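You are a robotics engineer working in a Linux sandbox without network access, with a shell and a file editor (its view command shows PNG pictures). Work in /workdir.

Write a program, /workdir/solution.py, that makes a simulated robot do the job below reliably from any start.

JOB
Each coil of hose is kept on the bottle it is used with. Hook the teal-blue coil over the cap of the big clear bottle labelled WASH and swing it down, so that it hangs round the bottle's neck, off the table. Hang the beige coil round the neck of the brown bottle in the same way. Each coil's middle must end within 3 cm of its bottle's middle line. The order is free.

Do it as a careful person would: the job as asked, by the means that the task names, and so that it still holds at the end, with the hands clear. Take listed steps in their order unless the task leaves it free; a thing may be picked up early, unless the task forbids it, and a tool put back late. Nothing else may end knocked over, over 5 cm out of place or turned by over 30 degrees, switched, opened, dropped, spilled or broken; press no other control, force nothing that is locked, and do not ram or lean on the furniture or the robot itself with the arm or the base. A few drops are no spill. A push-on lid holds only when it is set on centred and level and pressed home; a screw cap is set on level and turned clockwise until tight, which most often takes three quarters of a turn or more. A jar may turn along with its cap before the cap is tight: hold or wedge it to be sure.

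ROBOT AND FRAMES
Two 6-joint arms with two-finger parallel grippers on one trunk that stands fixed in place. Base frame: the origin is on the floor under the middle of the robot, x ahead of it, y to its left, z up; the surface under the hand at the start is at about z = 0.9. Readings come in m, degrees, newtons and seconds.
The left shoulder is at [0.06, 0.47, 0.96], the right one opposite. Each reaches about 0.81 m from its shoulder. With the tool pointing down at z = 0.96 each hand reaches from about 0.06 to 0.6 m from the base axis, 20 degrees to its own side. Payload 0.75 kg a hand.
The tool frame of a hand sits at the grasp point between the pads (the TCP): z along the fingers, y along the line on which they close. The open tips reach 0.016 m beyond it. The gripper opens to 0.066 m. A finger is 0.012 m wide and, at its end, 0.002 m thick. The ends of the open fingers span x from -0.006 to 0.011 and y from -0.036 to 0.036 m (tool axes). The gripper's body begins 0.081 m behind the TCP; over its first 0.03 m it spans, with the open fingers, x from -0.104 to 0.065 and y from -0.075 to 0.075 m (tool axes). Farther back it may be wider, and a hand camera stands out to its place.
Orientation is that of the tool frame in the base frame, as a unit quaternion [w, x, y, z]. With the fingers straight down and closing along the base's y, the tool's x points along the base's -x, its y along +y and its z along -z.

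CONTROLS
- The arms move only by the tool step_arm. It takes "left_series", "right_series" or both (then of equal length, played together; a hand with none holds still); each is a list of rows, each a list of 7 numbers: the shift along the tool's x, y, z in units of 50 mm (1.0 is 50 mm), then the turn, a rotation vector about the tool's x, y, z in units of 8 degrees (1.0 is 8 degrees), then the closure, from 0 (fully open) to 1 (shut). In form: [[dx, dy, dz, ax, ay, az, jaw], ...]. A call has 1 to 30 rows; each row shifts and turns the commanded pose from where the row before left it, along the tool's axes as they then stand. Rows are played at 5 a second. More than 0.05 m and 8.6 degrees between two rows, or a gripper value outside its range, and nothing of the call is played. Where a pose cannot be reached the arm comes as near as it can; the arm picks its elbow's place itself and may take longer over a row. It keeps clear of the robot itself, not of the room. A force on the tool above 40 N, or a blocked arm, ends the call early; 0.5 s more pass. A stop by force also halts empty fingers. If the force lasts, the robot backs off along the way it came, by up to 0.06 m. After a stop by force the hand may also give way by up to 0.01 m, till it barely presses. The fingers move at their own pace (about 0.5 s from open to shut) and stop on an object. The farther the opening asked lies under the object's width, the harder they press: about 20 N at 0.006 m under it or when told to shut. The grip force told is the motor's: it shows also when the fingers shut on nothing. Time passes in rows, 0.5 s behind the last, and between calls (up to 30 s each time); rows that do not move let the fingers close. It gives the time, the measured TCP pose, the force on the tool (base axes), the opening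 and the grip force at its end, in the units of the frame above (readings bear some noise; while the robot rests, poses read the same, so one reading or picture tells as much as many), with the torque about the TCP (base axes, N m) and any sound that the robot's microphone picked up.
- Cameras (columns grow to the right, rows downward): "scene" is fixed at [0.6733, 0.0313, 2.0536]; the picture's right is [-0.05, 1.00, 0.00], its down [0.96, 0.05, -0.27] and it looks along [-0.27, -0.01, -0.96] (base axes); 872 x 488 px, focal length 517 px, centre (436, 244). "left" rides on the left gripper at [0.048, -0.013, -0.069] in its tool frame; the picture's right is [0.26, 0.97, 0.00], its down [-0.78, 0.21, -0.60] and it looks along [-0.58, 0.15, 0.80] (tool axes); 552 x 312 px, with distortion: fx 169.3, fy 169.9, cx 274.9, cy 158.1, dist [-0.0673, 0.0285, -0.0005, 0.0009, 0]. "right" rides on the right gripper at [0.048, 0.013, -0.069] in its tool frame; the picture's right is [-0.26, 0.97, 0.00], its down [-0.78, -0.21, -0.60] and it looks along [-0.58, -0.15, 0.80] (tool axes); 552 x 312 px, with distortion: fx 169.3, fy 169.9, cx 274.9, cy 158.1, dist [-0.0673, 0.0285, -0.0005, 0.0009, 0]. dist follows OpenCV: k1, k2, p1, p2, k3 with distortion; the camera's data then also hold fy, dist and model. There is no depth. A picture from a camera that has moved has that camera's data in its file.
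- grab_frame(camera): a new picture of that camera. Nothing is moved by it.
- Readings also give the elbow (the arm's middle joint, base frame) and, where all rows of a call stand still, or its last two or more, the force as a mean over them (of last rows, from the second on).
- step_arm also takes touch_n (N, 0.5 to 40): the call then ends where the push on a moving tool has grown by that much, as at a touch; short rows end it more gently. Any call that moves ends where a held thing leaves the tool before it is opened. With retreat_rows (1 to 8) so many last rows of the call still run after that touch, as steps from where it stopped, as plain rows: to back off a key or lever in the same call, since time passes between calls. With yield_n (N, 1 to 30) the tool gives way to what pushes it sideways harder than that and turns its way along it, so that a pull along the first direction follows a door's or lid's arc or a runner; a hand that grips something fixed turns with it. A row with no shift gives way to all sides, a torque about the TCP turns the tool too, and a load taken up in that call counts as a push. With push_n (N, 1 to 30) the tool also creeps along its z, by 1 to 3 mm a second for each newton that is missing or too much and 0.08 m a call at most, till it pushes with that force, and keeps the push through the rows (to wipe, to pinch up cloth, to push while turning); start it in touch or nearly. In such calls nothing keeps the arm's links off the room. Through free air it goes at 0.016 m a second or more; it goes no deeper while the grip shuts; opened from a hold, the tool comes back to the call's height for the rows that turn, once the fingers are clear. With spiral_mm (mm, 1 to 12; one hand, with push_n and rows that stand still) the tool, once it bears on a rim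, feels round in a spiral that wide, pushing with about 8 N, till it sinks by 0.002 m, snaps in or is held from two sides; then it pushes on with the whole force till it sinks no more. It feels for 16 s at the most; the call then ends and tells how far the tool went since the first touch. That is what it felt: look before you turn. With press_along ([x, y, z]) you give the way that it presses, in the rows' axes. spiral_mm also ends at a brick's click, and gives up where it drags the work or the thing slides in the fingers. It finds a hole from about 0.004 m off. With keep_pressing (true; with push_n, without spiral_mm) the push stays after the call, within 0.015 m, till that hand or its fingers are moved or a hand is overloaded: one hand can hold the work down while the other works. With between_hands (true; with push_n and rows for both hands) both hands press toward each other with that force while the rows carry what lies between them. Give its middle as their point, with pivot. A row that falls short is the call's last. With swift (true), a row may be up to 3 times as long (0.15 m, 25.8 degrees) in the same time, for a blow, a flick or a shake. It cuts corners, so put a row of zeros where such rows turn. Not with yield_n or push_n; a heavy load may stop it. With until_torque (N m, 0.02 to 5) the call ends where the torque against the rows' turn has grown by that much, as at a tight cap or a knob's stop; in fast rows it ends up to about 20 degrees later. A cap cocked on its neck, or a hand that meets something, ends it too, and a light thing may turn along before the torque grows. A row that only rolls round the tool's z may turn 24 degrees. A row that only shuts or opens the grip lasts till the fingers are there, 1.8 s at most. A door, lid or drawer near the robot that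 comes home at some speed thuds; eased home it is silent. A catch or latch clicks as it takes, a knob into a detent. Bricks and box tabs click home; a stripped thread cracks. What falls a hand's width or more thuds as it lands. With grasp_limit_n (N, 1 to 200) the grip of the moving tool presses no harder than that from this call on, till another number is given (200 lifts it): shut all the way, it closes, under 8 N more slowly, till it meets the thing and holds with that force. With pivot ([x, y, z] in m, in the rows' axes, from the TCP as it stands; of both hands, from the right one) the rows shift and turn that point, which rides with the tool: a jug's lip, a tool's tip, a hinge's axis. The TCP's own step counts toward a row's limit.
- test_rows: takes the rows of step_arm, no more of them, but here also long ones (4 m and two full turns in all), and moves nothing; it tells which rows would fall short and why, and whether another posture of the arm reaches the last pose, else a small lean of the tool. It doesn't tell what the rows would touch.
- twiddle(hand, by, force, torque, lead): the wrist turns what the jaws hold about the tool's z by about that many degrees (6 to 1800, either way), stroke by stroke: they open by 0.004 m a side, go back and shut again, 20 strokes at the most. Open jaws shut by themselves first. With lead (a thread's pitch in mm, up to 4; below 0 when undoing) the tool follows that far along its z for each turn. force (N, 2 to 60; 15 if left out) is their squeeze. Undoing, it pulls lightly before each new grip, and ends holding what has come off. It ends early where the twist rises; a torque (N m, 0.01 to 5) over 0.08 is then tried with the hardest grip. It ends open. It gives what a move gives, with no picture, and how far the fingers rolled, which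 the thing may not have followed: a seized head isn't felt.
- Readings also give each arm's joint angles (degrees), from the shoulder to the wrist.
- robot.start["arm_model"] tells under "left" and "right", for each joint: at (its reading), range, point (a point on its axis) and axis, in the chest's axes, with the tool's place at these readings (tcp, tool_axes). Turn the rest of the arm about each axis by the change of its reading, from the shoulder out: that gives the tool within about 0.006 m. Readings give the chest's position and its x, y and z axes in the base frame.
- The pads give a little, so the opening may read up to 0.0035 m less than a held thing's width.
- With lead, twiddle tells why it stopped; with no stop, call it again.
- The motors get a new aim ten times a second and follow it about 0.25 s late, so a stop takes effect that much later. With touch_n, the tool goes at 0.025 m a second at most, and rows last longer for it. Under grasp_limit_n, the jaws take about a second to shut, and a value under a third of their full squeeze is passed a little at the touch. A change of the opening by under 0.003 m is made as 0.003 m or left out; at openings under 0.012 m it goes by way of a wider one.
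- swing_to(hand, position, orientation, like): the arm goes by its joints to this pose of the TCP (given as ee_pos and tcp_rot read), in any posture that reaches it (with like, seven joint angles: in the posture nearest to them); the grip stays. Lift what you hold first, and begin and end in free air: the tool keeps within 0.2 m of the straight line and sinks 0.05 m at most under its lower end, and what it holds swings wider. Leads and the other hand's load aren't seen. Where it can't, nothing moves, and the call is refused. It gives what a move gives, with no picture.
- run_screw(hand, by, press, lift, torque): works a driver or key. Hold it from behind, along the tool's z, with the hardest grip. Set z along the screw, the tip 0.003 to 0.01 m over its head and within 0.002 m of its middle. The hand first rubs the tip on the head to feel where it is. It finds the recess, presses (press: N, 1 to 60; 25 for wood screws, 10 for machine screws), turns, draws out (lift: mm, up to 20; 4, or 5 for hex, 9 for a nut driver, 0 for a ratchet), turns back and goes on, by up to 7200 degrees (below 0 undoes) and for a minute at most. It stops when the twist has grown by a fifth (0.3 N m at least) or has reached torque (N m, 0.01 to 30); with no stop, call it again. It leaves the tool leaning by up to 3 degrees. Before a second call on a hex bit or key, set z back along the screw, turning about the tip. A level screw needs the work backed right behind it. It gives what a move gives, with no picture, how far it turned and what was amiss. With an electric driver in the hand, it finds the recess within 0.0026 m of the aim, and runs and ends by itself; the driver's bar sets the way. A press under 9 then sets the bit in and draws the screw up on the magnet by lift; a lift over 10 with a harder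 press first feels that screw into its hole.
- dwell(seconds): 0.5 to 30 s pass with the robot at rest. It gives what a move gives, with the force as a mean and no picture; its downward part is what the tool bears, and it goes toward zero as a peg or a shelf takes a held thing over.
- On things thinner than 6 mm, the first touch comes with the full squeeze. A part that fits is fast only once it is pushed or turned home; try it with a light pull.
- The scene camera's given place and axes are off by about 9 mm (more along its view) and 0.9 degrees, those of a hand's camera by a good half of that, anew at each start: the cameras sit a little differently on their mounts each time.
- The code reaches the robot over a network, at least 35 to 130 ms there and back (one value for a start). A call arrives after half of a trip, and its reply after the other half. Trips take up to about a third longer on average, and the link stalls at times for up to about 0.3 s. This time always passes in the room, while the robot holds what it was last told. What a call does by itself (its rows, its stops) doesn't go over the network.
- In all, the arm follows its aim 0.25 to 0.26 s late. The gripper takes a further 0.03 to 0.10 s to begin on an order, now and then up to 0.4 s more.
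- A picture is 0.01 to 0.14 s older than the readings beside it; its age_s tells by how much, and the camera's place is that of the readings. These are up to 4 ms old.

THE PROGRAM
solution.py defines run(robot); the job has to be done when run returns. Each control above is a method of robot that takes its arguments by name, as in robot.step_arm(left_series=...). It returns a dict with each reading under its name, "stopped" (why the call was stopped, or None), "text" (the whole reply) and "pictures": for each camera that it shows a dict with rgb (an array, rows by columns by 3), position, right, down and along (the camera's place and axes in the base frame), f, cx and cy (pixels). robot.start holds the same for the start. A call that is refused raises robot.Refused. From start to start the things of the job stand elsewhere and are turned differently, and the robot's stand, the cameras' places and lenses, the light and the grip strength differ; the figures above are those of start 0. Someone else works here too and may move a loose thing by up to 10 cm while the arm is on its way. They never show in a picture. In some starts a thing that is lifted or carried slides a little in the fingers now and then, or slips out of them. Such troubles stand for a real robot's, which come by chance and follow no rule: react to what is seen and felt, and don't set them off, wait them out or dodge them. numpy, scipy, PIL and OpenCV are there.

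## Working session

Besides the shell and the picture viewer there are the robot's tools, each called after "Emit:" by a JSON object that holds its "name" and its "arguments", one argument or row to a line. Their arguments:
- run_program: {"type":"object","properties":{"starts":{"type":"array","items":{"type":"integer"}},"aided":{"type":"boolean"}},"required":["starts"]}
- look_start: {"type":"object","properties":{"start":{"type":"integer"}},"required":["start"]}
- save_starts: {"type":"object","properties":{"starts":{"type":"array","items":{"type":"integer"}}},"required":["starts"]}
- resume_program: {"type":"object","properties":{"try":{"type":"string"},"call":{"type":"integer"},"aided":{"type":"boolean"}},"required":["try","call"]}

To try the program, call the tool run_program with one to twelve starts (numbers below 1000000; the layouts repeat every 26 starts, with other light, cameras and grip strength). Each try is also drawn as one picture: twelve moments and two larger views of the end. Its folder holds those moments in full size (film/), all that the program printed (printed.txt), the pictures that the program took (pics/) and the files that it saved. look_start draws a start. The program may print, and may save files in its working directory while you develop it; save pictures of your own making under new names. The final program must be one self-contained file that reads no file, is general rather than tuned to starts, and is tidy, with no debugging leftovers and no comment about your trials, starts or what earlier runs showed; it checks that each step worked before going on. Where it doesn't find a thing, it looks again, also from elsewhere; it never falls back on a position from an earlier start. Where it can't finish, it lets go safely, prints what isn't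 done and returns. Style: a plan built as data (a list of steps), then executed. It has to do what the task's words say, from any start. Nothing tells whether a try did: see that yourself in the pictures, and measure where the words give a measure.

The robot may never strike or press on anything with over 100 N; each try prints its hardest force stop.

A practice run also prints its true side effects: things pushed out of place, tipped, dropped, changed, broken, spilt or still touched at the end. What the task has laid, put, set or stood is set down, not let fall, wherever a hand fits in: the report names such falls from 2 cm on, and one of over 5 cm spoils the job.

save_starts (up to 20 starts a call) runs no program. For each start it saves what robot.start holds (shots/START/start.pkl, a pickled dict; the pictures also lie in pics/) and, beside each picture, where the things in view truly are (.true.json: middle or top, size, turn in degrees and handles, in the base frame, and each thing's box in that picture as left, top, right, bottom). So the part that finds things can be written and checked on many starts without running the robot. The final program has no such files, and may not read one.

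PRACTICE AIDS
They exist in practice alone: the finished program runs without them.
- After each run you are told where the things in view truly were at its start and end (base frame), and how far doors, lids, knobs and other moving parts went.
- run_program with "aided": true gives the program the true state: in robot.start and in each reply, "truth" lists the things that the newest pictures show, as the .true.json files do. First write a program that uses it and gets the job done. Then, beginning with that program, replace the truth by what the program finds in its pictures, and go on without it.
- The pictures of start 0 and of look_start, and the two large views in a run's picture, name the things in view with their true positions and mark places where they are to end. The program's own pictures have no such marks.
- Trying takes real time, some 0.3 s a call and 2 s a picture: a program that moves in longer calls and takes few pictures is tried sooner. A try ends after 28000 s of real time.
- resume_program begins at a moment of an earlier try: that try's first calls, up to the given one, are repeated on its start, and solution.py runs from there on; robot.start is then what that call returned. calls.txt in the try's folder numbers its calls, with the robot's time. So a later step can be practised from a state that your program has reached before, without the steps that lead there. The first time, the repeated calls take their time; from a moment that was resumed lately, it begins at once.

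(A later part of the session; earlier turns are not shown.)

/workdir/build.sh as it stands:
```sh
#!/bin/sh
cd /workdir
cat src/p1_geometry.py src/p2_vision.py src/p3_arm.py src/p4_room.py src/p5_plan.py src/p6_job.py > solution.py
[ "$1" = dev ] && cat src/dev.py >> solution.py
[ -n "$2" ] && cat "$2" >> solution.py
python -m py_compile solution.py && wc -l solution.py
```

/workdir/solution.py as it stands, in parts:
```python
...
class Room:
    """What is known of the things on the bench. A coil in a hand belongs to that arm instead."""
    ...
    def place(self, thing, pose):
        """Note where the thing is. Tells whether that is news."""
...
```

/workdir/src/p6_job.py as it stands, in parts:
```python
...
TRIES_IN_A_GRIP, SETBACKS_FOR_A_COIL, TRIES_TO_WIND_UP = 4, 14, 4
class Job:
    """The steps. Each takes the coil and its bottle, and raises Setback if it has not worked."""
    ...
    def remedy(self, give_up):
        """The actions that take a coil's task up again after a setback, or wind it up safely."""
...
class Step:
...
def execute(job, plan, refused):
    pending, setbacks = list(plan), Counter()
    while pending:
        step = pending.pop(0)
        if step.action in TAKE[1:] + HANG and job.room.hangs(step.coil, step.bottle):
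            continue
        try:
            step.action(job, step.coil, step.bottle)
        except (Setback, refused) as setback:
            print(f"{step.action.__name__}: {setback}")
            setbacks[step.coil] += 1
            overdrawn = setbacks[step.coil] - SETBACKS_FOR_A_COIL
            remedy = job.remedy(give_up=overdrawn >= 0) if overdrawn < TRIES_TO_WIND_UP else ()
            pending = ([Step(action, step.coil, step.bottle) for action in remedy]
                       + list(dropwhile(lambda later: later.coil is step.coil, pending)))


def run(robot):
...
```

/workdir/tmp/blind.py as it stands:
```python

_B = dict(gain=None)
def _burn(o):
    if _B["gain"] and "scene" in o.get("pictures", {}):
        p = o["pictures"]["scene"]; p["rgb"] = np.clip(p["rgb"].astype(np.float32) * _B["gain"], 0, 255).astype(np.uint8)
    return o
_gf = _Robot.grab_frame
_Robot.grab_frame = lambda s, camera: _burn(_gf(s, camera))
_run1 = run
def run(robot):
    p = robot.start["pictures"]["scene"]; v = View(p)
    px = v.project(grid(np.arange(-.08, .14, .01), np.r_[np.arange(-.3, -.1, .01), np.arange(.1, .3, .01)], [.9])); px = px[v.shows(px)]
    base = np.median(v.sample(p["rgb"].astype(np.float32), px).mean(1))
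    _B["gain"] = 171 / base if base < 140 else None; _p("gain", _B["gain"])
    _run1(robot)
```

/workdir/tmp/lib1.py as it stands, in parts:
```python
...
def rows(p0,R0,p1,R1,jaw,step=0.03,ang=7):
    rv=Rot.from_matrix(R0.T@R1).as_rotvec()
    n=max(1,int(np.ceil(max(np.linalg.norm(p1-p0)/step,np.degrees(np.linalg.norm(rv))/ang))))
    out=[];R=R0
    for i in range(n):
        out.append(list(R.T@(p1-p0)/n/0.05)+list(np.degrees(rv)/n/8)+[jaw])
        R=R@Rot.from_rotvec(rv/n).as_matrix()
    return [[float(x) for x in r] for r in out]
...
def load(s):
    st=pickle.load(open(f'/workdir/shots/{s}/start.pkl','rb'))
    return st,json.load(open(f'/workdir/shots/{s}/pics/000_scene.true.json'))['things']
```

Emit:
{"name": "run_program", "arguments": {
  "starts": [1029,2003,2013,2019],
  "aided": true
}}

```text
start 1029: the program ran to its end; ended at 175 s after 125 calls; force stops 0; side effects: none; picture: runs/030_start1029/film.png
truly, at the start (base frame, m): tied hose coil middle [0.63, 0.138, 0.913], turned -6.0 degrees; media bottle middle [0.459, 0.033, 1.004], turned 30.0 degrees; tied hose coil middle [0.464, -0.316, 0.913], turned -33.0 degrees; reagent bottle middle [0.458, -0.141, 1.01], turned -11.0 degrees; bottle cap middle [0.457, -0.141, 1.113], turned -11.0 degrees; record sheet middle [0.475, 0.675, 0.9], its own corners [[0.572, 0.829, 0.9], [0.362, 0.818, 0.9], [0.378, 0.521, 0.9], [0.588, 0.532, 0.9]], 100% lying open; pen middle [0.45, 0.741, 0.906], turned -170.0 degrees; beaker middle [0.614, 0.322, 0.94], turned -150.0 degrees
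truly, at the end (base frame, m): tied hose coil middle [0.444, 0.029, 1.048], turned -16.0 degrees; media bottle middle [0.458, 0.033, 1.004], turned 30.0 degrees; tied hose coil middle [0.472, -0.148, 1.058], turned -12.0 degrees; reagent bottle middle [0.458, -0.141, 1.01], turned -11.0 degrees; bottle cap middle [0.458, 0.033, 1.099], turned 30.0 degrees; bottle cap middle [0.457, -0.141, 1.113], turned -11.0 degrees
truly, parts that move: upper stand clamp slides from 0 (shut) to 60 (open) mm: -0 at the start, -0 to -0 on the way, -0 at the end; purge valve turns from 0 (shut) to 180 (open) degrees: 180 at the start, 180 to 180 on the way, 180 at the end; lower stand clamp slides from -70 (shut) to 10 (open) mm: -0 at the start, -0 to -0 on the way, -0 at the end; evaporator valve turns from 0 (shut) to 180 (open) degrees: 180 at the start, 180 to 180 on the way, 180 at the end; coater valve turns from 0 (shut) to 180 (open) degrees: 180 at the start, 180 to 180 on the way, 180 at the end
Done: the teal-blue coil hangs on the WASH bottle, 21 mm from its middle line.
Done: the beige coil hangs on the brown bottle, 12 mm from its middle line.

start 2003: the program ran to its end; ended at 531 s after 335 calls; force stops 1, the hardest at 41 N; side effects: none; picture: runs/030_start2003/film.png
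truly, at the start (base frame, m): tied hose coil middle [0.678, 0.167, 0.913], turned 36.0 degrees; media bottle middle [0.422, 0.094, 1.004], turned -22.0 degrees; tied hose coil middle [0.543, -0.144, 0.913], turned -92.0 degrees; reagent bottle middle [0.407, -0.063, 1.01], turned 168.0 degrees; beaker middle [0.614, 0.422, 0.94], turned -150.0 degrees; bottle cap middle [0.422, 0.094, 1.099], turned -22.0 degrees; bottle cap middle [0.408, -0.063, 1.113], turned 168.0 degrees; record sheet middle [0.475, 0.775, 0.9], its own corners [[0.572, 0.929, 0.9], [0.362, 0.918, 0.9], [0.378, 0.621, 0.9], [0.588, 0.632, 0.9]], 100% lying open
truly, at the end (base frame, m): tied hose coil middle [0.416, 0.085, 1.044], turned 97.0 degrees; media bottle middle [0.422, 0.094, 1.004], turned -22.0 degrees; tied hose coil middle [0.379, -0.061, 1.057], turned -126.0 degrees; reagent bottle middle [0.393, -0.06, 1.01], turned 167.0 degrees; beaker middle [0.615, 0.422, 0.94], turned -150.0 degrees; bottle cap middle [0.422, 0.094, 1.099], turned -22.0 degrees; bottle cap middle [0.394, -0.06, 1.113], turned 167.0 degrees; record sheet middle [0.475, 0.775, 0.9], its own corners [[0.572, 0.929, 0.9], [0.362, 0.918, 0.9], [0.378, 0.621, 0.9], [0.588, 0.632, 0.9]], 100% lying open
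truly, parts that move: purge valve turns from 0 (shut) to 180 (open) degrees: 180 at the start, 180 to 180 on the way, 180 at the end; upper stand clamp slides from 0 (shut) to 60 (open) mm: -0 at the start, -0 to -0 on the way, -0 at the end; evaporator valve turns from 0 (shut) to 180 (open) degrees: 180 at the start, 180 to 180 on the way, 180 at the end; lower stand clamp slides from -70 (shut) to 10 (open) mm: -0 at the start, -0 to -0 on the way, -0 at the end; coater valve turns from 0 (shut) to 180 (open) degrees: 180 at the start, 180 to 180 on the way, 180 at the end
approach: the brown bottle is no longer where it was
take: the brown bottle is no longer where it was
hook: the WASH bottle is no longer where it was
carry: the WASH bottle is no longer where it was
find: the left arm finds no clear way
find: the left arm finds no clear way
take: the brown bottle is no longer where it was
take: the brown bottle is no longer where it was
poise: the brown bottle is no longer where it was
poise: the brown bottle is no longer where it was
hook: the beige coil is no longer where it was
carry: the WASH bottle is no longer where it was
lay_down: the brown bottle is no longer where it was
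lift: the brown bottle is no longer where it was
verify: the teal-blue coil does not hang on the WASH bottle
Done: the teal-blue coil hangs on the WASH bottle, 28 mm from its middle line.
Done: the beige coil hangs on the brown bottle, 27 mm from its middle line.

start 2013: the program ran to its end; ended at 162 s after 107 calls; force stops 0; side effects: none; picture: runs/030_start2013/film.png
truly, at the start (base frame, m): tied hose coil middle [0.651, 0.192, 0.913], turned 175.0 degrees; media bottle middle [0.502, 0.292, 1.004], turned -152.0 degrees; tied hose coil middle [0.58, -0.164, 0.913], turned 97.0 degrees; reagent bottle middle [0.441, 0.012, 1.01], turned -2.0 degrees; bottle cap middle [0.502, 0.292, 1.099], turned -152.0 degrees; beaker middle [0.664, 0.472, 0.94], turned -150.0 degrees
truly, at the end (base frame, m): tied hose coil middle [0.505, 0.281, 1.049], turned -156.0 degrees; media bottle middle [0.502, 0.292, 1.004], turned -152.0 degrees; tied hose coil middle [0.433, 0.025, 1.057], turned 89.0 degrees; reagent bottle middle [0.441, 0.012, 1.01], turned -2.0 degrees; bottle cap middle [0.502, 0.292, 1.099], turned -152.0 degrees; beaker middle [0.664, 0.472, 0.94], turned -150.0 degrees; bottle cap middle [0.44, 0.012, 1.113], turned -2.0 degrees; purge valve middle [0.777, 0.357, 1.318], turned to 180.0 degrees (shut 0.0, open 180.0); evaporator valve middle [0.777, 0.285, 1.318], turned to 180.0 degrees (shut 0.0, open 180.0); coater valve middle [0.777, 0.213, 1.318], turned to 180.0 degrees (shut 0.0, open 180.0); upper stand clamp middle [0.804, 0.495, 1.075], slid to -0.0 (shut 0.0, open 0.06); retort stand middle [0.724, 0.502, 1.022], turned -90.0 degrees; lower stand clamp middle [0.804, 0.495, 1.025], slid to -0.0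 (shut -0.07, open 0.01)
truly, parts that move: upper stand clamp slides from 0 (shut) to 60 (open) mm: -0 at the start, -0 to -0 on the way, -0 at the end; lower stand clamp slides from -70 (shut) to 10 (open) mm: -0 at the start, -0 to -0 on the way, -0 at the end; purge valve turns from 0 (shut) to 180 (open) degrees: 180 at the start, 180 to 180 on the way, 180 at the end; evaporator valve turns from 0 (shut) to 180 (open) degrees: 180 at the start, 180 to 180 on the way, 180 at the end; coater valve turns from 0 (shut) to 180 (open) degrees: 180 at the start, 180 to 180 on the way, 180 at the end
Done: the teal-blue coil hangs on the WASH bottle, 9 mm from its middle line.
Done: the beige coil hangs on the brown bottle, 28 mm from its middle line.

start 2019: the program ran to its end; ended at 384 s after 253 calls; force stops 0; side effects: none; picture: runs/030_start2019/film.png
truly, at the start (base frame, m): tied hose coil middle [0.565, -0.037, 0.913], turned 50.0 degrees; media bottle middle [0.376, 0.017, 1.004], turned -167.0 degrees; tied hose coil middle [0.55, -0.27, 0.913], turned -90.0 degrees; reagent bottle middle [0.394, -0.271, 1.01], turned -53.0 degrees; bottle cap middle [0.394, -0.27, 1.113], turned -53.0 degrees; record sheet middle [0.475, 0.625, 0.9], its own corners [[0.572, 0.779, 0.9], [0.362, 0.768, 0.9], [0.378, 0.471, 0.9], [0.588, 0.482, 0.9]], 100% lying open; pen middle [0.45, 0.691, 0.906], turned -170.0 degrees; beaker middle [0.614, 0.272, 0.94], turned -150.0 degrees; paper towel middle [0.681, 0.478, 0.922], its own corners [[0.628, 0.438, 0.9], [0.634, 0.41, 0.947], [0.741, 0.531, 0.942], [0.736, 0.545, 0.908]], 24% lying open
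truly, at the end (base frame, m): tied hose coil middle [0.362, 0.018, 1.046], turned 90.0 degrees; media bottle middle [0.376, 0.017, 1.004], turned -167.0 degrees; tied hose coil middle [0.408, -0.274, 1.056], turned -58.0 degrees; reagent bottle middle [0.394, -0.271, 1.01], turned -53.0 degrees; bottle cap middle [0.394, -0.27, 1.113], turned -53.0 degrees; record sheet middle [0.475, 0.625, 0.9], its own corners [[0.572, 0.779, 0.9], [0.362, 0.768, 0.9], [0.378, 0.471, 0.9], [0.588, 0.482, 0.9]], 100% lying open; pen middle [0.45, 0.691, 0.906], turned -170.0 degrees; bottle cap middle [0.376, 0.017, 1.099], turned -167.0 degrees; note sheet middle [0.67, -0.52, 0.9], its own corners [[0.56, -0.454, 0.9], [0.57, -0.601, 0.9], [0.78, -0.586, 0.9], [0.77, -0.439, 0.9]], 100% lying open; calculator middle [0.72, -0.28, 0.91], turned -120.0 degrees; beaker middle [0.614, 0.272, 0.94], turned -150.0 degrees
truly, parts that move: upper stand clamp slides from 0 (shut) to 60 (open) mm: -0 at the start, -0 to -0 on the way, -0 at the end; lower stand clamp slides from -70 (shut) to 10 (open) mm: -0 at the start, -0 to -0 on the way, -0 at the end; purge valve turns from 0 (shut) to 180 (open) degrees: 180 at the start, 180 to 180 on the way, 180 at the end; coater valve turns from 0 (shut) to 180 (open) degrees: 180 at the start, 180 to 180 on the way, 180 at the end; evaporator valve turns from 0 (shut) to 180 (open) degrees: 180 at the start, 180 to 180 on the way, 180 at the end
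gauge: the brown bottle is no longer where it was
carry: the WASH bottle is no longer where it was
poise: the brown bottle is no longer where it was
poise: the brown bottle is no longer where it was
poise: the brown bottle is no longer where it was
approach: the brown bottle is no longer where it was
approach: the brown bottle is no longer where it was
approach: the brown bottle is no longer where it was
carry: the brown bottle is no longer where it was
Done: the teal-blue coil hangs on the WASH bottle, 23 mm from its middle line.
Done: the beige coil hangs on the brown bottle, 23 mm from its middle line.
```

```bash
cd /workdir && for k in 1029 2003 2013 2019; do echo $k scene-fits: $(grep -c " scene " runs/030_start$k/dev.txt); done; sed -i 's/^    _run1(robot)/    _burn(robot.start); _run1(robot)/' tmp/blind.py && tail -3 tmp/blind.py && ./build.sh dev tmp/blind.py
```

```text
1029 scene-fits: 0
2003 scene-fits: 279
2013 scene-fits: 72
2019 scene-fits: 239
    base = np.median(v.sample(p["rgb"].astype(np.float32), px).mean(1))
    _B["gain"] = 171 / base if base < 140 else None; _p("gain", _B["gain"])
    _burn(robot.start); _run1(robot)
1617 solution.py
```

Emit:
{"name": "run_program", "arguments": {
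  "starts": [2003,2013,2019,2002,2009],
  "aided": true
}}

```text
start 2003: the program ran to its end; ended at 180 s after 130 calls; force stops 0; side effects: none; picture: runs/031_start2003/film.png
truly, at the start (base frame, m): tied hose coil middle [0.678, 0.167, 0.913], turned 36.0 degrees; media bottle middle [0.422, 0.094, 1.004], turned -22.0 degrees; tied hose coil middle [0.543, -0.144, 0.913], turned -92.0 degrees; reagent bottle middle [0.407, -0.063, 1.01], turned 168.0 degrees; beaker middle [0.614, 0.422, 0.94], turned -150.0 degrees; bottle cap middle [0.422, 0.094, 1.099], turned -22.0 degrees; bottle cap middle [0.408, -0.063, 1.113], turned 168.0 degrees; record sheet middle [0.475, 0.775, 0.9], its own corners [[0.572, 0.929, 0.9], [0.362, 0.918, 0.9], [0.378, 0.621, 0.9], [0.588, 0.632, 0.9]], 100% lying open
truly, at the end (base frame, m): tied hose coil middle [0.408, 0.089, 1.048], turned 15.0 degrees; media bottle middle [0.422, 0.094, 1.004], turned -21.0 degrees; tied hose coil middle [0.417, -0.068, 1.058], turned -84.0 degrees; reagent bottle middle [0.407, -0.063, 1.01], turned 168.0 degrees; bottle cap middle [0.408, -0.063, 1.113], turned 168.0 degrees; bottle cap middle [0.422, 0.094, 1.099], turned -21.0 degrees; beaker middle [0.614, 0.422, 0.94], turned -150.0 degrees; record sheet middle [0.475, 0.775, 0.9], its own corners [[0.572, 0.929, 0.9], [0.362, 0.918, 0.9], [0.378, 0.621, 0.9], [0.588, 0.632, 0.9]], 100% lying open
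truly, parts that move: purge valve turns from 0 (shut) to 180 (open) degrees: 180 at the start, 180 to 180 on the way, 180 at the end; upper stand clamp slides from 0 (shut) to 60 (open) mm: -0 at the start, -0 to -0 on the way, -0 at the end; evaporator valve turns from 0 (shut) to 180 (open) degrees: 180 at the start, 180 to 180 on the way, 180 at the end; lower stand clamp slides from -70 (shut) to 10 (open) mm: -0 at the start, -0 to -0 on the way, -0 at the end; coater valve turns from 0 (shut) to 180 (open) degrees: 180 at the start, 180 to 180 on the way, 180 at the end
Done: the teal-blue coil hangs on the WASH bottle, 21 mm from its middle line.
Done: the beige coil hangs on the brown bottle, 3 mm from its middle line.

start 2013: the program ran to its end; ended at 161 s after 113 calls; force stops 0; side effects: none; picture: runs/031_start2013/film.png
truly, at the start (base frame, m): tied hose coil middle [0.651, 0.192, 0.913], turned 175.0 degrees; media bottle middle [0.502, 0.292, 1.004], turned -152.0 degrees; tied hose coil middle [0.58, -0.164, 0.913], turned 97.0 degrees; reagent bottle middle [0.441, 0.012, 1.01], turned -2.0 degrees; bottle cap middle [0.502, 0.292, 1.099], turned -152.0 degrees; beaker middle [0.664, 0.472, 0.94], turned -150.0 degrees
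truly, at the end (base frame, m): tied hose coil middle [0.506, 0.282, 1.049], turned -156.0 degrees; media bottle middle [0.502, 0.292, 1.004], turned -152.0 degrees; tied hose coil middle [0.448, 0.005, 1.058], turned 128.0 degrees; reagent bottle middle [0.441, 0.012, 1.01], turned -2.0 degrees; bottle cap middle [0.502, 0.292, 1.099], turned -152.0 degrees; beaker middle [0.664, 0.472, 0.94], turned -150.0 degrees; bottle cap middle [0.44, 0.012, 1.113], turned -2.0 degrees; purge valve middle [0.777, 0.357, 1.318], turned to 180.0 degrees (shut 0.0, open 180.0); evaporator valve middle [0.777, 0.285, 1.318], turned to 180.0 degrees (shut 0.0, open 180.0); coater valve middle [0.777, 0.213, 1.318], turned to 180.0 degrees (shut 0.0, open 180.0); upper stand clamp middle [0.804, 0.495, 1.075], slid to -0.0 (shut 0.0, open 0.06); retort stand middle [0.724, 0.502, 1.022], turned -90.0 degrees; lower stand clamp middle [0.804, 0.495, 1.025], slid to -0.0 (shut -0.07, open 0.01)
truly, parts that move: upper stand clamp slides from 0 (shut) to 60 (open) mm: -0 at the start, -0 to -0 on the way, -0 at the end; lower stand clamp slides from -70 (shut) to 10 (open) mm: -0 at the start, -0 to -0 on the way, -0 at the end; purge valve turns from 0 (shut) to 180 (open) degrees: 180 at the start, 180 to 180 on the way, 180 at the end; evaporator valve turns from 0 (shut) to 180 (open) degrees: 180 at the start, 180 to 180 on the way, 180 at the end; coater valve turns from 0 (shut) to 180 (open) degrees: 180 at the start, 180 to 180 on the way, 180 at the end
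Done: the teal-blue coil hangs on the WASH bottle, 13 mm from its middle line.
Done: the beige coil hangs on the brown bottle, 17 mm from its middle line.

start 2019: the program ran to its end; ended at 217 s after 152 calls; force stops 0; side effects: none; picture: runs/031_start2019/film.png
truly, at the start (base frame, m): tied hose coil middle [0.565, -0.037, 0.913], turned 50.0 degrees; media bottle middle [0.376, 0.017, 1.004], turned -167.0 degrees; tied hose coil middle [0.55, -0.27, 0.913], turned -90.0 degrees; reagent bottle middle [0.394, -0.271, 1.01], turned -53.0 degrees; bottle cap middle [0.394, -0.27, 1.113], turned -53.0 degrees; record sheet middle [0.475, 0.625, 0.9], its own corners [[0.572, 0.779, 0.9], [0.362, 0.768, 0.9], [0.378, 0.471, 0.9], [0.588, 0.482, 0.9]], 100% lying open; pen middle [0.45, 0.691, 0.906], turned -170.0 degrees; beaker middle [0.614, 0.272, 0.94], turned -150.0 degrees; paper towel middle [0.681, 0.478, 0.922], its own corners [[0.628, 0.438, 0.9], [0.634, 0.41, 0.947], [0.741, 0.531, 0.942], [0.736, 0.545, 0.908]], 24% lying open
truly, at the end (base frame, m): tied hose coil middle [0.382, 0.001, 1.046], turned 70.0 degrees; media bottle middle [0.381, 0.01, 1.004], turned -170.0 degrees; tied hose coil middle [0.381, -0.268, 1.057], turned -135.0 degrees; reagent bottle middle [0.394, -0.271, 1.01], turned -53.0 degrees; bottle cap middle [0.394, -0.27, 1.113], turned -53.0 degrees; bottle cap middle [0.381, 0.01, 1.099], turned -170.0 degrees; record sheet middle [0.475, 0.625, 0.9], its own corners [[0.572, 0.779, 0.9], [0.362, 0.768, 0.9], [0.378, 0.471, 0.9], [0.588, 0.482, 0.9]], 100% lying open; pen middle [0.45, 0.691, 0.906], turned -170.0 degrees; beaker middle [0.614, 0.272, 0.94], turned -150.0 degrees
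truly, parts that move: upper stand clamp slides from 0 (shut) to 60 (open) mm: -0 at the start, -0 to -0 on the way, -0 at the end; lower stand clamp slides from -70 (shut) to 10 (open) mm: -0 at the start, -0 to -0 on the way, -0 at the end; purge valve turns from 0 (shut) to 180 (open) degrees: 180 at the start, 180 to 180 on the way, 180 at the end; evaporator valve turns from 0 (shut) to 180 (open) degrees: 180 at the start, 180 to 180 on the way, 180 at the end; coater valve turns from 0 (shut) to 180 (open) degrees: 180 at the start, 180 to 180 on the way, 180 at the end
approach: the beige coil is no longer where it was
Done: the teal-blue coil hangs on the WASH bottle, 14 mm from its middle line.
Done: the beige coil hangs on the brown bottle, 10 mm from its middle line.

start 2002: the program ran to its end; ended at 299 s after 196 calls; force stops 1, the hardest at 40 N; side effects: none; picture: runs/031_start2002/film.png
truly, at the start (base frame, m): tied hose coil middle [0.692, 0.076, 0.913], turned 153.0 degrees; media bottle middle [0.37, -0.04, 1.004], turned 12.0 degrees; tied hose coil middle [0.535, -0.319, 0.913], turned 0.0 degrees; reagent bottle middle [0.398, -0.209, 1.01], turned 76.0 degrees; bottle cap middle [0.398, -0.21, 1.113], turned 76.0 degrees; record sheet middle [0.475, 0.625, 0.9], its own corners [[0.572, 0.779, 0.9], [0.362, 0.768, 0.9], [0.378, 0.471, 0.9], [0.588, 0.482, 0.9]], 100% lying open; pen middle [0.45, 0.691, 0.906], turned -170.0 degrees; beaker middle [0.614, 0.272, 0.94], turned -150.0 degrees; bottle cap middle [0.37, -0.04, 1.099], turned 12.0 degrees; paper towel middle [0.681, 0.478, 0.922], its own corners [[0.628, 0.438, 0.9], [0.634, 0.41, 0.947], [0.741, 0.531, 0.942], [0.736, 0.545, 0.908]],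 24% lying open
truly, at the end (base frame, m): tied hose coil middle [0.345, -0.042, 1.049], turned -93.0 degrees; media bottle middle [0.355, -0.044, 1.004], turned 6.0 degrees; tied hose coil middle [0.415, -0.214, 1.057], turned 45.0 degrees; reagent bottle middle [0.4, -0.209, 1.01], turned 76.0 degrees; bottle cap middle [0.4, -0.21, 1.113], turned 76.0 degrees; bottle cap middle [0.355, -0.044, 1.099], turned 6.0 degrees; record sheet middle [0.475, 0.625, 0.9], its own corners [[0.572, 0.779, 0.9], [0.362, 0.768, 0.9], [0.378, 0.471, 0.9], [0.588, 0.482, 0.9]], 100% lying open; pen middle [0.45, 0.691, 0.906], turned -170.0 degrees; beaker middle [0.614, 0.272, 0.94], turned -150.0 degrees; paper towel middle [0.681, 0.478, 0.922], its own corners [[0.628, 0.438, 0.9], [0.634, 0.41, 0.947], [0.741, 0.531, 0.942], [0.736, 0.545, 0.908]], 24% lying open
truly, parts that move: upper stand clamp slides from 0 (shut) to 60 (open) mm: -0 at the start, -0 to -0 on the way, -0 at the end; lower stand clamp slides from -70 (shut) to 10 (open) mm: -0 at the start, -0.1 to -0 on the way, -0.1 at the end; purge valve turns from 0 (shut) to 180 (open) degrees: 180 at the start, 180 to 180 on the way, 180 at the end; evaporator valve turns from 0 (shut) to 180 (open) degrees: 180 at the start, 180 to 180 on the way, 180 at the end; coater valve turns from 0 (shut) to 180 (open) degrees: 180 at the start, 180 to 180 on the way, 180 at the end; gas panel inlet valve turns from 0 (shut) to 180 (open) degrees: 180 at the start, 180 to 180 on the way, 180 at the end; gas panel regulator turns from 0 (shut) to 270 (open) degrees: 0 at the start, 0 to 0 on the way, 0 at the end
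lift: the teal-blue coil has to be laid in a better place and taken anew
lay_down: the left arm ended its move early: stopped in row 3 (left hand): the force on the tool passed its limit at 40 N (the readings are from after the stop); the commanded pose is now the measured one
carry: the WASH bottle is no longer where it was
Done: the teal-blue coil hangs on the WASH bottle, 28 mm from its middle line.
Done: the beige coil hangs on the brown bottle, 15 mm from its middle line.

start 2009: the program ran to its end; ended at 185 s after 138 calls; force stops 0; side effects: none; picture: runs/031_start2009/film.png
truly, at the start (base frame, m): tied hose coil middle [0.582, 0.19, 0.913], turned 32.0 degrees; media bottle middle [0.33, 0.123, 1.004], turned -109.0 degrees; tied hose coil middle [0.488, -0.071, 0.913], turned 3.0 degrees; reagent bottle middle [0.343, -0.194, 1.01], turned 149.0 degrees; bottle cap middle [0.344, -0.194, 1.113], turned 149.0 degrees; bottle cap middle [0.33, 0.123, 1.099], turned -109.0 degrees; beaker middle [0.564, 0.372, 0.94], turned -150.0 degrees; record sheet middle [0.425, 0.725, 0.9], its own corners [[0.522, 0.879, 0.9], [0.312, 0.868, 0.9], [0.328, 0.571, 0.9], [0.538, 0.582, 0.9]], 100% lying open; note sheet middle [0.62, -0.42, 0.9], its own corners [[0.51, -0.354, 0.9], [0.52, -0.501, 0.9], [0.73, -0.486, 0.9], [0.72, -0.339, 0.9]], 100% lying open; retort stand middle [0.624, 0.402, 1.022], turned -90.0 degrees; upper stand clamp middle [0.704, 0.395, 1.075], slid to -0.0 (shut 0.0, open 0.06); pen middle [0.4, 0.791, 0.906], turned -170.0 degrees; paper towel middle [0.631, 0.578, 0.922], its own corners [[0.578, 0.538, 0.9], [0.584, 0.51, 0.947], [0.691, 0.631, 0.942], [0.686, 0.645, 0.908]], 24% lying open; sample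 cup middle [0.655, 0.525, 0.923], turned -90.0 degrees; lower stand clamp middle [0.704, 0.395, 1.025], slid to -0.0 (shut -0.07, open 0.01)
truly, at the end (base frame, m): tied hose coil middle [0.316, 0.12, 1.045], turned 2.0 degrees; media bottle middle [0.33, 0.123, 1.004], turned -109.0 degrees; tied hose coil middle [0.358, -0.193, 1.057], turned 39.0 degrees; reagent bottle middle [0.343, -0.194, 1.01], turned 149.0 degrees; bottle cap middle [0.344, -0.194, 1.113], turned 149.0 degrees; bottle cap middle [0.33, 0.123, 1.099], turned -109.0 degrees; beaker middle [0.564, 0.372, 0.94], turned -150.0 degrees; record sheet middle [0.425, 0.725, 0.9], its own corners [[0.522, 0.879, 0.9], [0.312, 0.868, 0.9], [0.328, 0.571, 0.9], [0.538, 0.582, 0.9]], 100% lying open; retort stand middle [0.624, 0.402, 1.022], turned -90.0 degrees; pen middle [0.4, 0.791, 0.906], turned -170.0 degrees; upper stand clamp middle [0.704, 0.395, 1.075], slid to -0.0 (shut 0.0, open 0.06); paper towel middle [0.631, 0.578, 0.922], its own corners [[0.578, 0.538, 0.9], [0.584, 0.51, 0.947], [0.691, 0.631, 0.942], [0.686, 0.645, 0.908]], 24% lying open; sample cup middle [0.655, 0.525, 0.923], turned -90.0 degrees; lower stand clamp middle [0.704, 0.395, 1.025], slid to -0.0 (shut -0.07, open 0.01)
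truly, parts that move: upper stand clamp slides from 0 (shut) to 60 (open) mm: -0 at the start, -0 to -0 on the way, -0 at the end; lower stand clamp slides from -70 (shut) to 10 (open) mm: -0 at the start, -0 to -0 on the way, -0 at the end; evaporator valve turns from 0 (shut) to 180 (open) degrees: 180 at the start, 180 to 180 on the way, 180 at the end; coater valve turns from 0 (shut) to 180 (open) degrees: 180 at the start, 180 to 180 on the way, 180 at the end; purge valve turns from 0 (shut) to 180 (open) degrees: 180 at the start, 180 to 180 on the way, 180 at the end
Done: the teal-blue coil hangs on the WASH bottle, 15 mm from its middle line.
Done: the beige coil hangs on the brown bottle, 17 mm from its middle line.
```

```bash
cd /workdir && sed -n '/== approach teal/,/== park/p' runs/031_start2002/dev.txt | head -48 | cut -c1-200 | grep -v "move miss" ; python - <<'E'
import json
for f in ('shots/2002/pics/000_left.true.json','shots/2002/pics/000_scene.true.json','shots/2002/pics/000_right.true.json'):
    for t in json.load(open(f))['things']:
        if 'stand' in t['name'] or 'beaker' in t['name']: print(t['name'],t.get('centre'),t.get('size'))
E
```

```text
== approach teal-blue coil t=23.6 cpu=3
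    grasp left side-1 pitch+39 splay20 a+112 cost7.6 hangs False
== park  t=23.6 cpu=3
== approach teal-blue coil t=128.8 cpu=12
    grasp left side+1 pitch+32 splay0 a+123 cost0.7 hangs True
      call left t=130.6 rows=3 p=[0.4132, 0.3747, 1.1862] F=15 gap=0.0401 ['stops so far: 1, the hardest at 40 N']
      call left t=134.3 rows=12 p=[0.3866, 0.2732, 1.1627] F=19 gap=0.0401 ['stops so far: 1, the hardest at 40 N']
      call left t=137.8 rows=11 p=[0.384, 0.2659, 0.9608] F=8 gap=0.0401 ['stops so far: 1, the hardest at 40 N']
      call left t=139.0 rows=2 p=[0.3804, 0.265, 0.9579] F=14 gap=0.0401 ['stops so far: 1, the hardest at 40 N']
    pic25 left teal-blue coil: score 0.66 (sup 0.97 shown 0.47 n 144) at [0.439, 0.226, 0.929] lean 4.2 ERR [1.1, -2.6, 16.3] truetilt 0
      level -> skew [-0.2 -1.9  0.9] lift -7.0
== take teal-blue coil t=139.0 cpu=13
      call left t=141.3 rows=6 p=[0.4098, 0.2773, 0.9748] F=18 gap=0.0401 ['stops so far: 1, the hardest at 40 N']
      call left t=142.4 rows=2 p=[0.4091, 0.2757, 0.9752] F=14 gap=0.0401 ['stops so far: 1, the hardest at 40 N']
      call left t=143.8 rows=4 p=[0.4113, 0.2745, 0.955] F=8 gap=0.0401 ['stops so far: 1, the hardest at 40 N']
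    pic27 left teal-blue coil: score 0.80 (sup 0.97 shown 0.68 n 203) at [0.441, 0.229, 0.915] lean 1.0 ERR [2.5, -0.3, 1.7] truetilt 0
      level -> skew [-1.  -2.2  0.4] lift -7.8
      call left t=145.7 rows=4 p=[0.4101, 0.2765, 0.9363] F=7 gap=0.0401 ['stops so far: 1, the hardest at 40 N']
      call left t=146.9 rows=3 p=[0.4099, 0.2753, 0.925] F=6 gap=0.0401 ['stops so far: 1, the hardest at 40 N']
      call left t=148.4 rows=3 p=[0.41, 0.2748, 0.9245] F=12 gap=0.0146 ['stops so far: 1, the hardest at 40 N']
== lift teal-blue coil t=148.4 cpu=13
      call left t=150.2 rows=6 p=[0.4075, 0.2757, 0.942] F=11 gap=0.0146 ['stops so far: 1, the hardest at 40 N']
    pic29 in hand: score 0.58 (sup 0.90 shown 0.42 n 123) at [0.441, 0.233, 0.93] lean 0.6 ERR [2.1, 0.6, 0.4] truetilt 1 change [-2.7, 0.3, -4.2] [-0.2  1.4  3.8] pinch [54.8, -0.0, 0.6]
== carry teal-blue coil t=150.2 cpu=13
    swing cost 2.8 tilt 20 up [0.17 0.3 ] off 17
      call left t=155.9 rows=18 p=[0.2983, 0.0454, 1.2274] F=19 gap=0.0146 ['stops so far: 1, the hardest at 40 N']
      call left t=157.0 rows=2 p=[0.3059, 0.0463, 1.2264] F=22 gap=0.0146 ['stops so far: 1, the hardest at 40 N']
    pic31 in hand: score 0.58 (sup 0.88 shown 0.44 n 128) at [0.361, 0.039, 1.221] lean 18.6 ERR [3.0, 4.0, -8.6] truetilt 22 change [-0.4, -0.9, -0.1] [ 1.4 -3.   0.3] pinch [55.7, -0.0, -2.2]
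    pic32 scene WASH bottle: score 0.81 (sup 1.00 shown 0.65 n 34) at [0.361, -0.028, 1.093] lean 0.2 ERR [-9.4, 11.9, -5.8] truetilt 0
    REL believed [0.4, 67.0, 122.4] true [-12.0, 75.0, 132.0] RELERR [12.4, -8.0, -9.6] aimed False in_view False
!! SETBACK the WASH bottle is no longer where it was
== back_off teal-blue coil t=157.0 cpu=15
== find teal-blue coil t=157.0 cpu=15
== carry teal-blue coil t=157.0 cpu=15
    swing cost 2.2 tilt 20 up [0.17 0.3 ] off 17
      call left t=159.9 rows=7 p=[0.3031, 0.0681, 1.223] F=21 gap=0.0145 ['stops so far: 1, the hardest at 40 N']
      call left t=160.9 rows=2 p=[0.2947, 0.0674, 1.2234] F=20 gap=0.0145 ['stops so far: 1, the hardest at 40 N']
    pic34 in hand: score 0.64 (sup 0.96 shown 0.45 n 139) at [0.345, 0.056, 1.196] lean 40.3 ERR [3.7, 4.6, -2.1] truetilt 39 change [0.7, 0.6, 0.3] [-0.7 -0.3 -0.7] pinch [55.0, -0.0, -2.6]
    REL believed [-18.3, 89.4, 96.9] true [-29.0, 91.0, 99.0] RELERR [10.7, -1.6, -2.1] aimed False in_view False
beaker [0.614, 0.272, 0.94] [0.046, 0.044, 0.06]
beaker [0.614, 0.272, 0.94] [0.046, 0.044, 0.06]
beaker [0.614, 0.272, 0.94] [0.046, 0.044, 0.06]
```

```bash
cd /workdir && awk '/== approach teal/&&!a{a=1} a&&/SETBACK the left/{print; exit} a' runs/031_start2002/dev.txt | cut -c1-170 | grep -v "level ->" | tail -32; grep -h -A0 "retort stand" -r shots/1013/pics/*.true.json 2>/dev/null | head -1; python - <<'E'
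import json,glob
seen=set()
for f in sorted(glob.glob('shots/200[0-9]/pics/000_*.true.json')):
    for t in json.load(open(f))['things']:
        if 'stand' in t['name'] and t['name'] not in seen: seen.add(t['name']); print(f,t['name'],t.get('centre'),t.get('size'))
E
```

```text
      call left t=48.7 rows=4 p=[0.6743, 0.142, 0.9426] F=24 gap=0.04 
      call left t=49.7 rows=2 p=[0.6764, 0.1444, 0.9458] F=24 gap=0.04 
     move miss [0.4, 0.7, 0.6] q [-31.  61.  31.  14.  48. 126.]
    pic17 left teal-blue coil: score 0.75 (sup 0.88 shown 0.72 n 161) at [0.699, 0.086, 0.913] lean 0.9 ERR [7.2, 10.2, 0.5] truetilt 0
      call left t=52.0 rows=6 p=[0.6784, 0.1439, 0.9278] F=10 gap=0.04 
      call left t=53.1 rows=2 p=[0.6747, 0.1442, 0.9198] F=22 gap=0.04 
      call left t=54.4 rows=3 p=[0.6761, 0.1395, 0.9236] F=9 gap=0.04 
      call left t=55.7 rows=3 p=[0.6765, 0.143, 0.9241] F=18 gap=0.04 
     move miss [0.0, 0.5, -0.6] q [-31.  62.  34.  15.  44. 124.]
      call left t=57.1 rows=4 p=[0.677, 0.1436, 0.9146] F=26 gap=0.04 
     move miss [0.5, 1.1, -0.1] q [-31.  62.  37.  15.  41. 124.]
      call left t=58.6 rows=3 p=[0.6774, 0.1433, 0.9174] F=14 gap=0.0146 
== lift teal-blue coil t=58.6 cpu=5
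      call left t=60.4 rows=6 p=[0.6762, 0.1443, 0.9299] F=13 gap=0.0145 
      call left t=61.7 rows=3 p=[0.6785, 0.142, 0.941] F=38 gap=0.0145 
     move miss [1.1, -1.3, -1.4] q [-31.  61.  33.  15.  44. 124.]
!! SETBACK the teal-blue coil has to be laid in a better place and taken anew
== back_off teal-blue coil t=61.7 cpu=5
      call left t=66.9 rows=19 p=[0.6097, 0.1443, 1.1836] F=11 gap=0.0141 
     move miss [-2.2, -0.8, 0.3] q [-32.  36.  38.   5.  47. 152.]
== lay_down teal-blue coil t=66.9 cpu=6
      call left t=75.2 rows=30 p=[0.4411, 0.3493, 1.1948] F=13 gap=0.014 
      call left t=81.7 rows=29 p=[0.5365, 0.3742, 1.1836] F=2 gap=0.014 
      call left t=82.7 rows=2 p=[0.5403, 0.3738, 1.1717] F=3 gap=0.014 
     move miss [-0.7, 0.2, 1.6] q [   4.   29.   44.  -41.   92. -111.]
      call left t=86.1 rows=10 p=[0.5531, 0.3849, 0.9674] F=7 gap=0.014 
     move miss [-0.3, -1.3, 0.7] q [   6.   43.   61.  -42.   85. -110.]
      call left t=87.8 rows=5 p=[0.5544, 0.3854, 0.953] F=23 gap=0.014 
      call left t=89.0 rows=3 p=[0.5556, 0.3851, 0.9524] F=35 gap=0.0141 
      call left t=90.5 rows=3 p=[0.5553, 0.3852, 0.9519] F=1 gap=0.0142 ['stops so far: 1, the hardest at 40 N', 'stopped in row 3 (left hand): the force on the tool pass
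     move miss [1.9, -1.0, 15.2] q [   6.   43.   64.  -44.   81. -107.]
!! SETBACK the left arm ended its move early: stopped in row 3 (left hand): the force on the tool passed its limit at 40 N (the readings are from after the stop); the com
shots/2001/pics/000_left.true.json retort stand [0.624, 0.352, 1.022] [0.13, 0.24, 0.245]
shots/2001/pics/000_left.true.json upper stand clamp [0.704, 0.345, 1.075] None
shots/2001/pics/000_left.true.json lower stand clamp [0.704, 0.345, 1.025] None
```

```bash
cd /workdir && python - <<'E'
def sub(f,a,b):
    s=open(f).read(); assert s.count(a)==1,(f,a,s.count(a)); open(f,'w').write(s.replace(a,b))
J='src/p6_job.py'
sub(J,'''            remedy = job.remedy(give_up=overdrawn >= 0) if overdrawn < TRIES_TO_WIND_UP else ()
            pending = ([Step(action, step.coil, step.bottle) for action in remedy]
''','''            if overdrawn >= TRIES_TO_WIND_UP:
                return
            pending = ([Step(action, step.coil, step.bottle) for action in job.remedy(give_up=overdrawn >= 0)]
''')
E
./build.sh && cat > tmp/fuzz.py <<'E'
import sys,pickle,time,io,contextlib,traceback,numpy as np
from scipy.spatial.transform import Rotation as Rot
src=open('solution.py').read(); G={'__name__':'sol'}
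import types; m=types.ModuleType('sol'); sys.modules['sol']=m; exec(src,m.__dict__)
class Refused(Exception): pass
class Mock:
    Refused=Refused
    def __init__(s,k,scene,hand,stop,seed):
        s.rng=np.random.default_rng(seed); s.scene,s.hand,s.stop=scene,hand,stop; s.n=0
        s.start=pickle.load(open(f'shots/{k}/start.pkl','rb')); s.r={a:b for a,b in s.start.items() if a!='pictures'}
        s.mount={}
        for h in('left','right'):
            p,R=s.pose(h); c=s.start['pictures'][h]; s.mount[h]=(R.T@(np.array(c['position'])-p),R.T@np.array([c['right'],c['down'],c['along']]).T)
        for c,p in s.start['pictures'].items(): p['rgb']=s.spoil(p['rgb'],scene if c=='scene' else hand)
    def spoil(s,a,how): return {'black':a*0,'white':a*0+255,'noise':s.rng.integers(0,256,a.shape,dtype=np.uint8),'still':a}[how]
    def pose(s,h): w,x,y,z=s.r[h+'_tcp_rot']; return np.array(s.r[h+'_ee_pos']),Rot.from_quat([x,y,z,w]).as_matrix()
    def grab_frame(s,camera):
        c=dict(s.start['pictures'][camera])
        if camera!='scene':
            p,R=s.pose(camera); mp,mR=s.mount[camera]; c['position']=p+R@mp; c['right'],c['down'],c['along']=(R@mR).T
        return dict(s.r,pictures={camera:c})
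    def step_arm(s,**k):
        s.n+=1; (key,rows),=k.items(); h=key.split('_')[0]; p,R=s.pose(h); stopped=None
        assert 1<=len(rows)<=30 and np.isfinite(rows).all()
        for r in rows: assert np.linalg.norm(r[:3])<=1.0 and np.linalg.norm(r[3:6])<=8.6/8 and 0<=r[6]<=1,r
        if s.rng.random()<s.stop/3: raise Refused('refused')
        if s.rng.random()<s.stop: rows=rows[:max(1,len(rows)//2)]; stopped='force'
        for r in rows: p=p+R@np.array(r[:3])*.05; R=R@Rot.from_rotvec(np.radians(8)*np.array(r[3:6])).as_matrix()
        x,y,z,w=Rot.from_matrix(R).as_quat(); s.r[h+'_ee_pos'],s.r[h+'_tcp_rot']=p.tolist(),[w,x,y,z]
        s.r[h+'_finger_gap']=max(.066*(1-rows[-1][6]),.014); return dict(s.r,stopped=stopped,text='')
blind=len(sys.argv)>1
if blind:  # let hand-camera checks pass, so that the later steps and their remedies are reached
    m.Job._measure=lambda s,t:s.room.place(t,s.room.poses[t]); m.measure_in_hand=lambda a,v:0.0
    def _u(s,v,t,u=m.Room._update): return t in s.unseen and u(s,v,t) or (s.in_view.add(t) or False)
    m.Room._update=_u
cases=[(2000+i,'still','still',(.05,.15,.4,1)[i%4]) for i in range(int(sys.argv[1]))] if blind else [(2000,'black','black',0),(2001,'white','white',0),(2002,'noise','noise',0),(2003,'still','black',0),(2004,'still','still',0),(2005,'white','still',0),(2006,'still','noise',.2),(2007,'still','white',1)]
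for i,(k,sc,hd,st) in enumerate(cases):
    r=Mock(k,sc,hd,st,i); t=time.time(); o=io.StringIO()
    try:
        with contextlib.redirect_stdout(o): m.run(r)
        L=o.getvalue().splitlines(); print(k,sc,hd,st,'ok calls',r.n,'setbacks',len(L)-2,[l[:8] for l in L[-2:]],f'{time.time()-t:.0f}s',flush=True)
    except Exception: print(k,sc,hd,st,'CRASH',o.getvalue().splitlines()[-2:],traceback.format_exc().splitlines()[-5:],flush=True)
E
(timeout 570 python tmp/fuzz.py > tmp/fz1.txt 2>&1 &) ; timeout 570 python tmp/fuzz.py 12 > tmp/fz2.txt 2>&1; sleep 3; cut -c1-420 tmp/fz1.txt tmp/fz2.txt
```

```text
1495 solution.py
2000 black black 0 ok calls 780 setbacks 30 ['Not done', 'Not done'] 69s
2001 white white 0 ok calls 780 setbacks 30 ['Not done', 'Not done'] 65s
2002 noise noise 0 ok calls 690 setbacks 30 ['Not done', 'Not done'] 330s
2003 still black 0 ok calls 162 setbacks 30 ['Not done', 'Not done'] 49s
2000 still still 0.05 ok calls 223 setbacks 32 ['Not done', 'Not done'] 111s
2001 still still 0.15 ok calls 171 setbacks 30 ['Not done', 'Not done'] 75s
2002 still still 0.4 ok calls 54 setbacks 30 ['Not done', 'Not done'] 20s
2003 still still 1 ok calls 18 setbacks 18 ['Not done', 'Not done'] 4s
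2004 still still 0.05 ok calls 278 setbacks 30 ['Not done', 'Not done'] 83s
2005 still still 0.15 ok calls 126 setbacks 30 ['Not done', 'Not done'] 45s
2006 still still 0.4 ok calls 37 setbacks 18 ['Not done', 'Not done'] 9s
2007 still still 1 ok calls 33 setbacks 33 ['Not done', 'Not done'] 5s
2008 still still 0.05 ok calls 364 setbacks 31 ['Not done', 'Not done'] 95s
2009 still still 0.15 ok calls 96 setbacks 30 ['Not done', 'Not done'] 55s
2010 still still 0.4 ok calls 47 setbacks 32 ['Not done', 'Not done'] 8s
2011 still still 1 ok calls 33 setbacks 33 ['Not done', 'Not done'] 6s
```

```bash
cd /workdir; cut -c1-300 tmp/fz1.txt; pgrep -fa fuzz.py; ./build.sh; md5sum solution.py; grep -c "development harness" solution.py; python - <<'E'
import ast,re,collections
s=open('solution.py').read(); t=ast.parse(s); defs=set()
for n in ast.walk(t):
    if isinstance(n,(ast.FunctionDef,ast.ClassDef)): defs.add(n.name)
    if isinstance(n,ast.Name) and isinstance(n.ctx,ast.Store): defs.add(n.id)
    if isinstance(n,ast.Attribute) and isinstance(n.ctx,ast.Store): defs.add(n.attr)
c=collections.Counter(re.findall(r'\w+',s))
print('once only:',[d for d in defs if c[d]<2],'max line',max(map(len,s.split('\n'))))
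E
for f in p4_room p5_plan p6_job; do diff bak_a/$f.py src/$f.py | grep -c '^[<>]'; done
```

```text
2000 black black 0 ok calls 780 setbacks 30 ['Not done', 'Not done'] 69s
2001 white white 0 ok calls 780 setbacks 30 ['Not done', 'Not done'] 65s
2002 noise noise 0 ok calls 690 setbacks 30 ['Not done', 'Not done'] 330s
2003 still black 0 ok calls 162 setbacks 30 ['Not done', 'Not done'] 49s
2004 still still 0 ok calls 189 setbacks 30 ['Not done', 'Not done'] 25s
1495 solution.py
6eb5dffd847b14f9986074a30c8a4f55  solution.py
0
once only: ['__matmul__', '__getitem__', '__call__', 'run'] max line 126
60
2
49
```

```bash
cd /workdir && md5sum solution.py && wc -l solution.py && ls src && python -c "import ast;ast.parse(open('solution.py').read())"
```

```text
6eb5dffd847b14f9986074a30c8a4f55  solution.py
1495 solution.py
dev.py
p1_geometry.py
p2_vision.py
p3_arm.py
p4_room.py
p5_plan.py
p6_job.py
```

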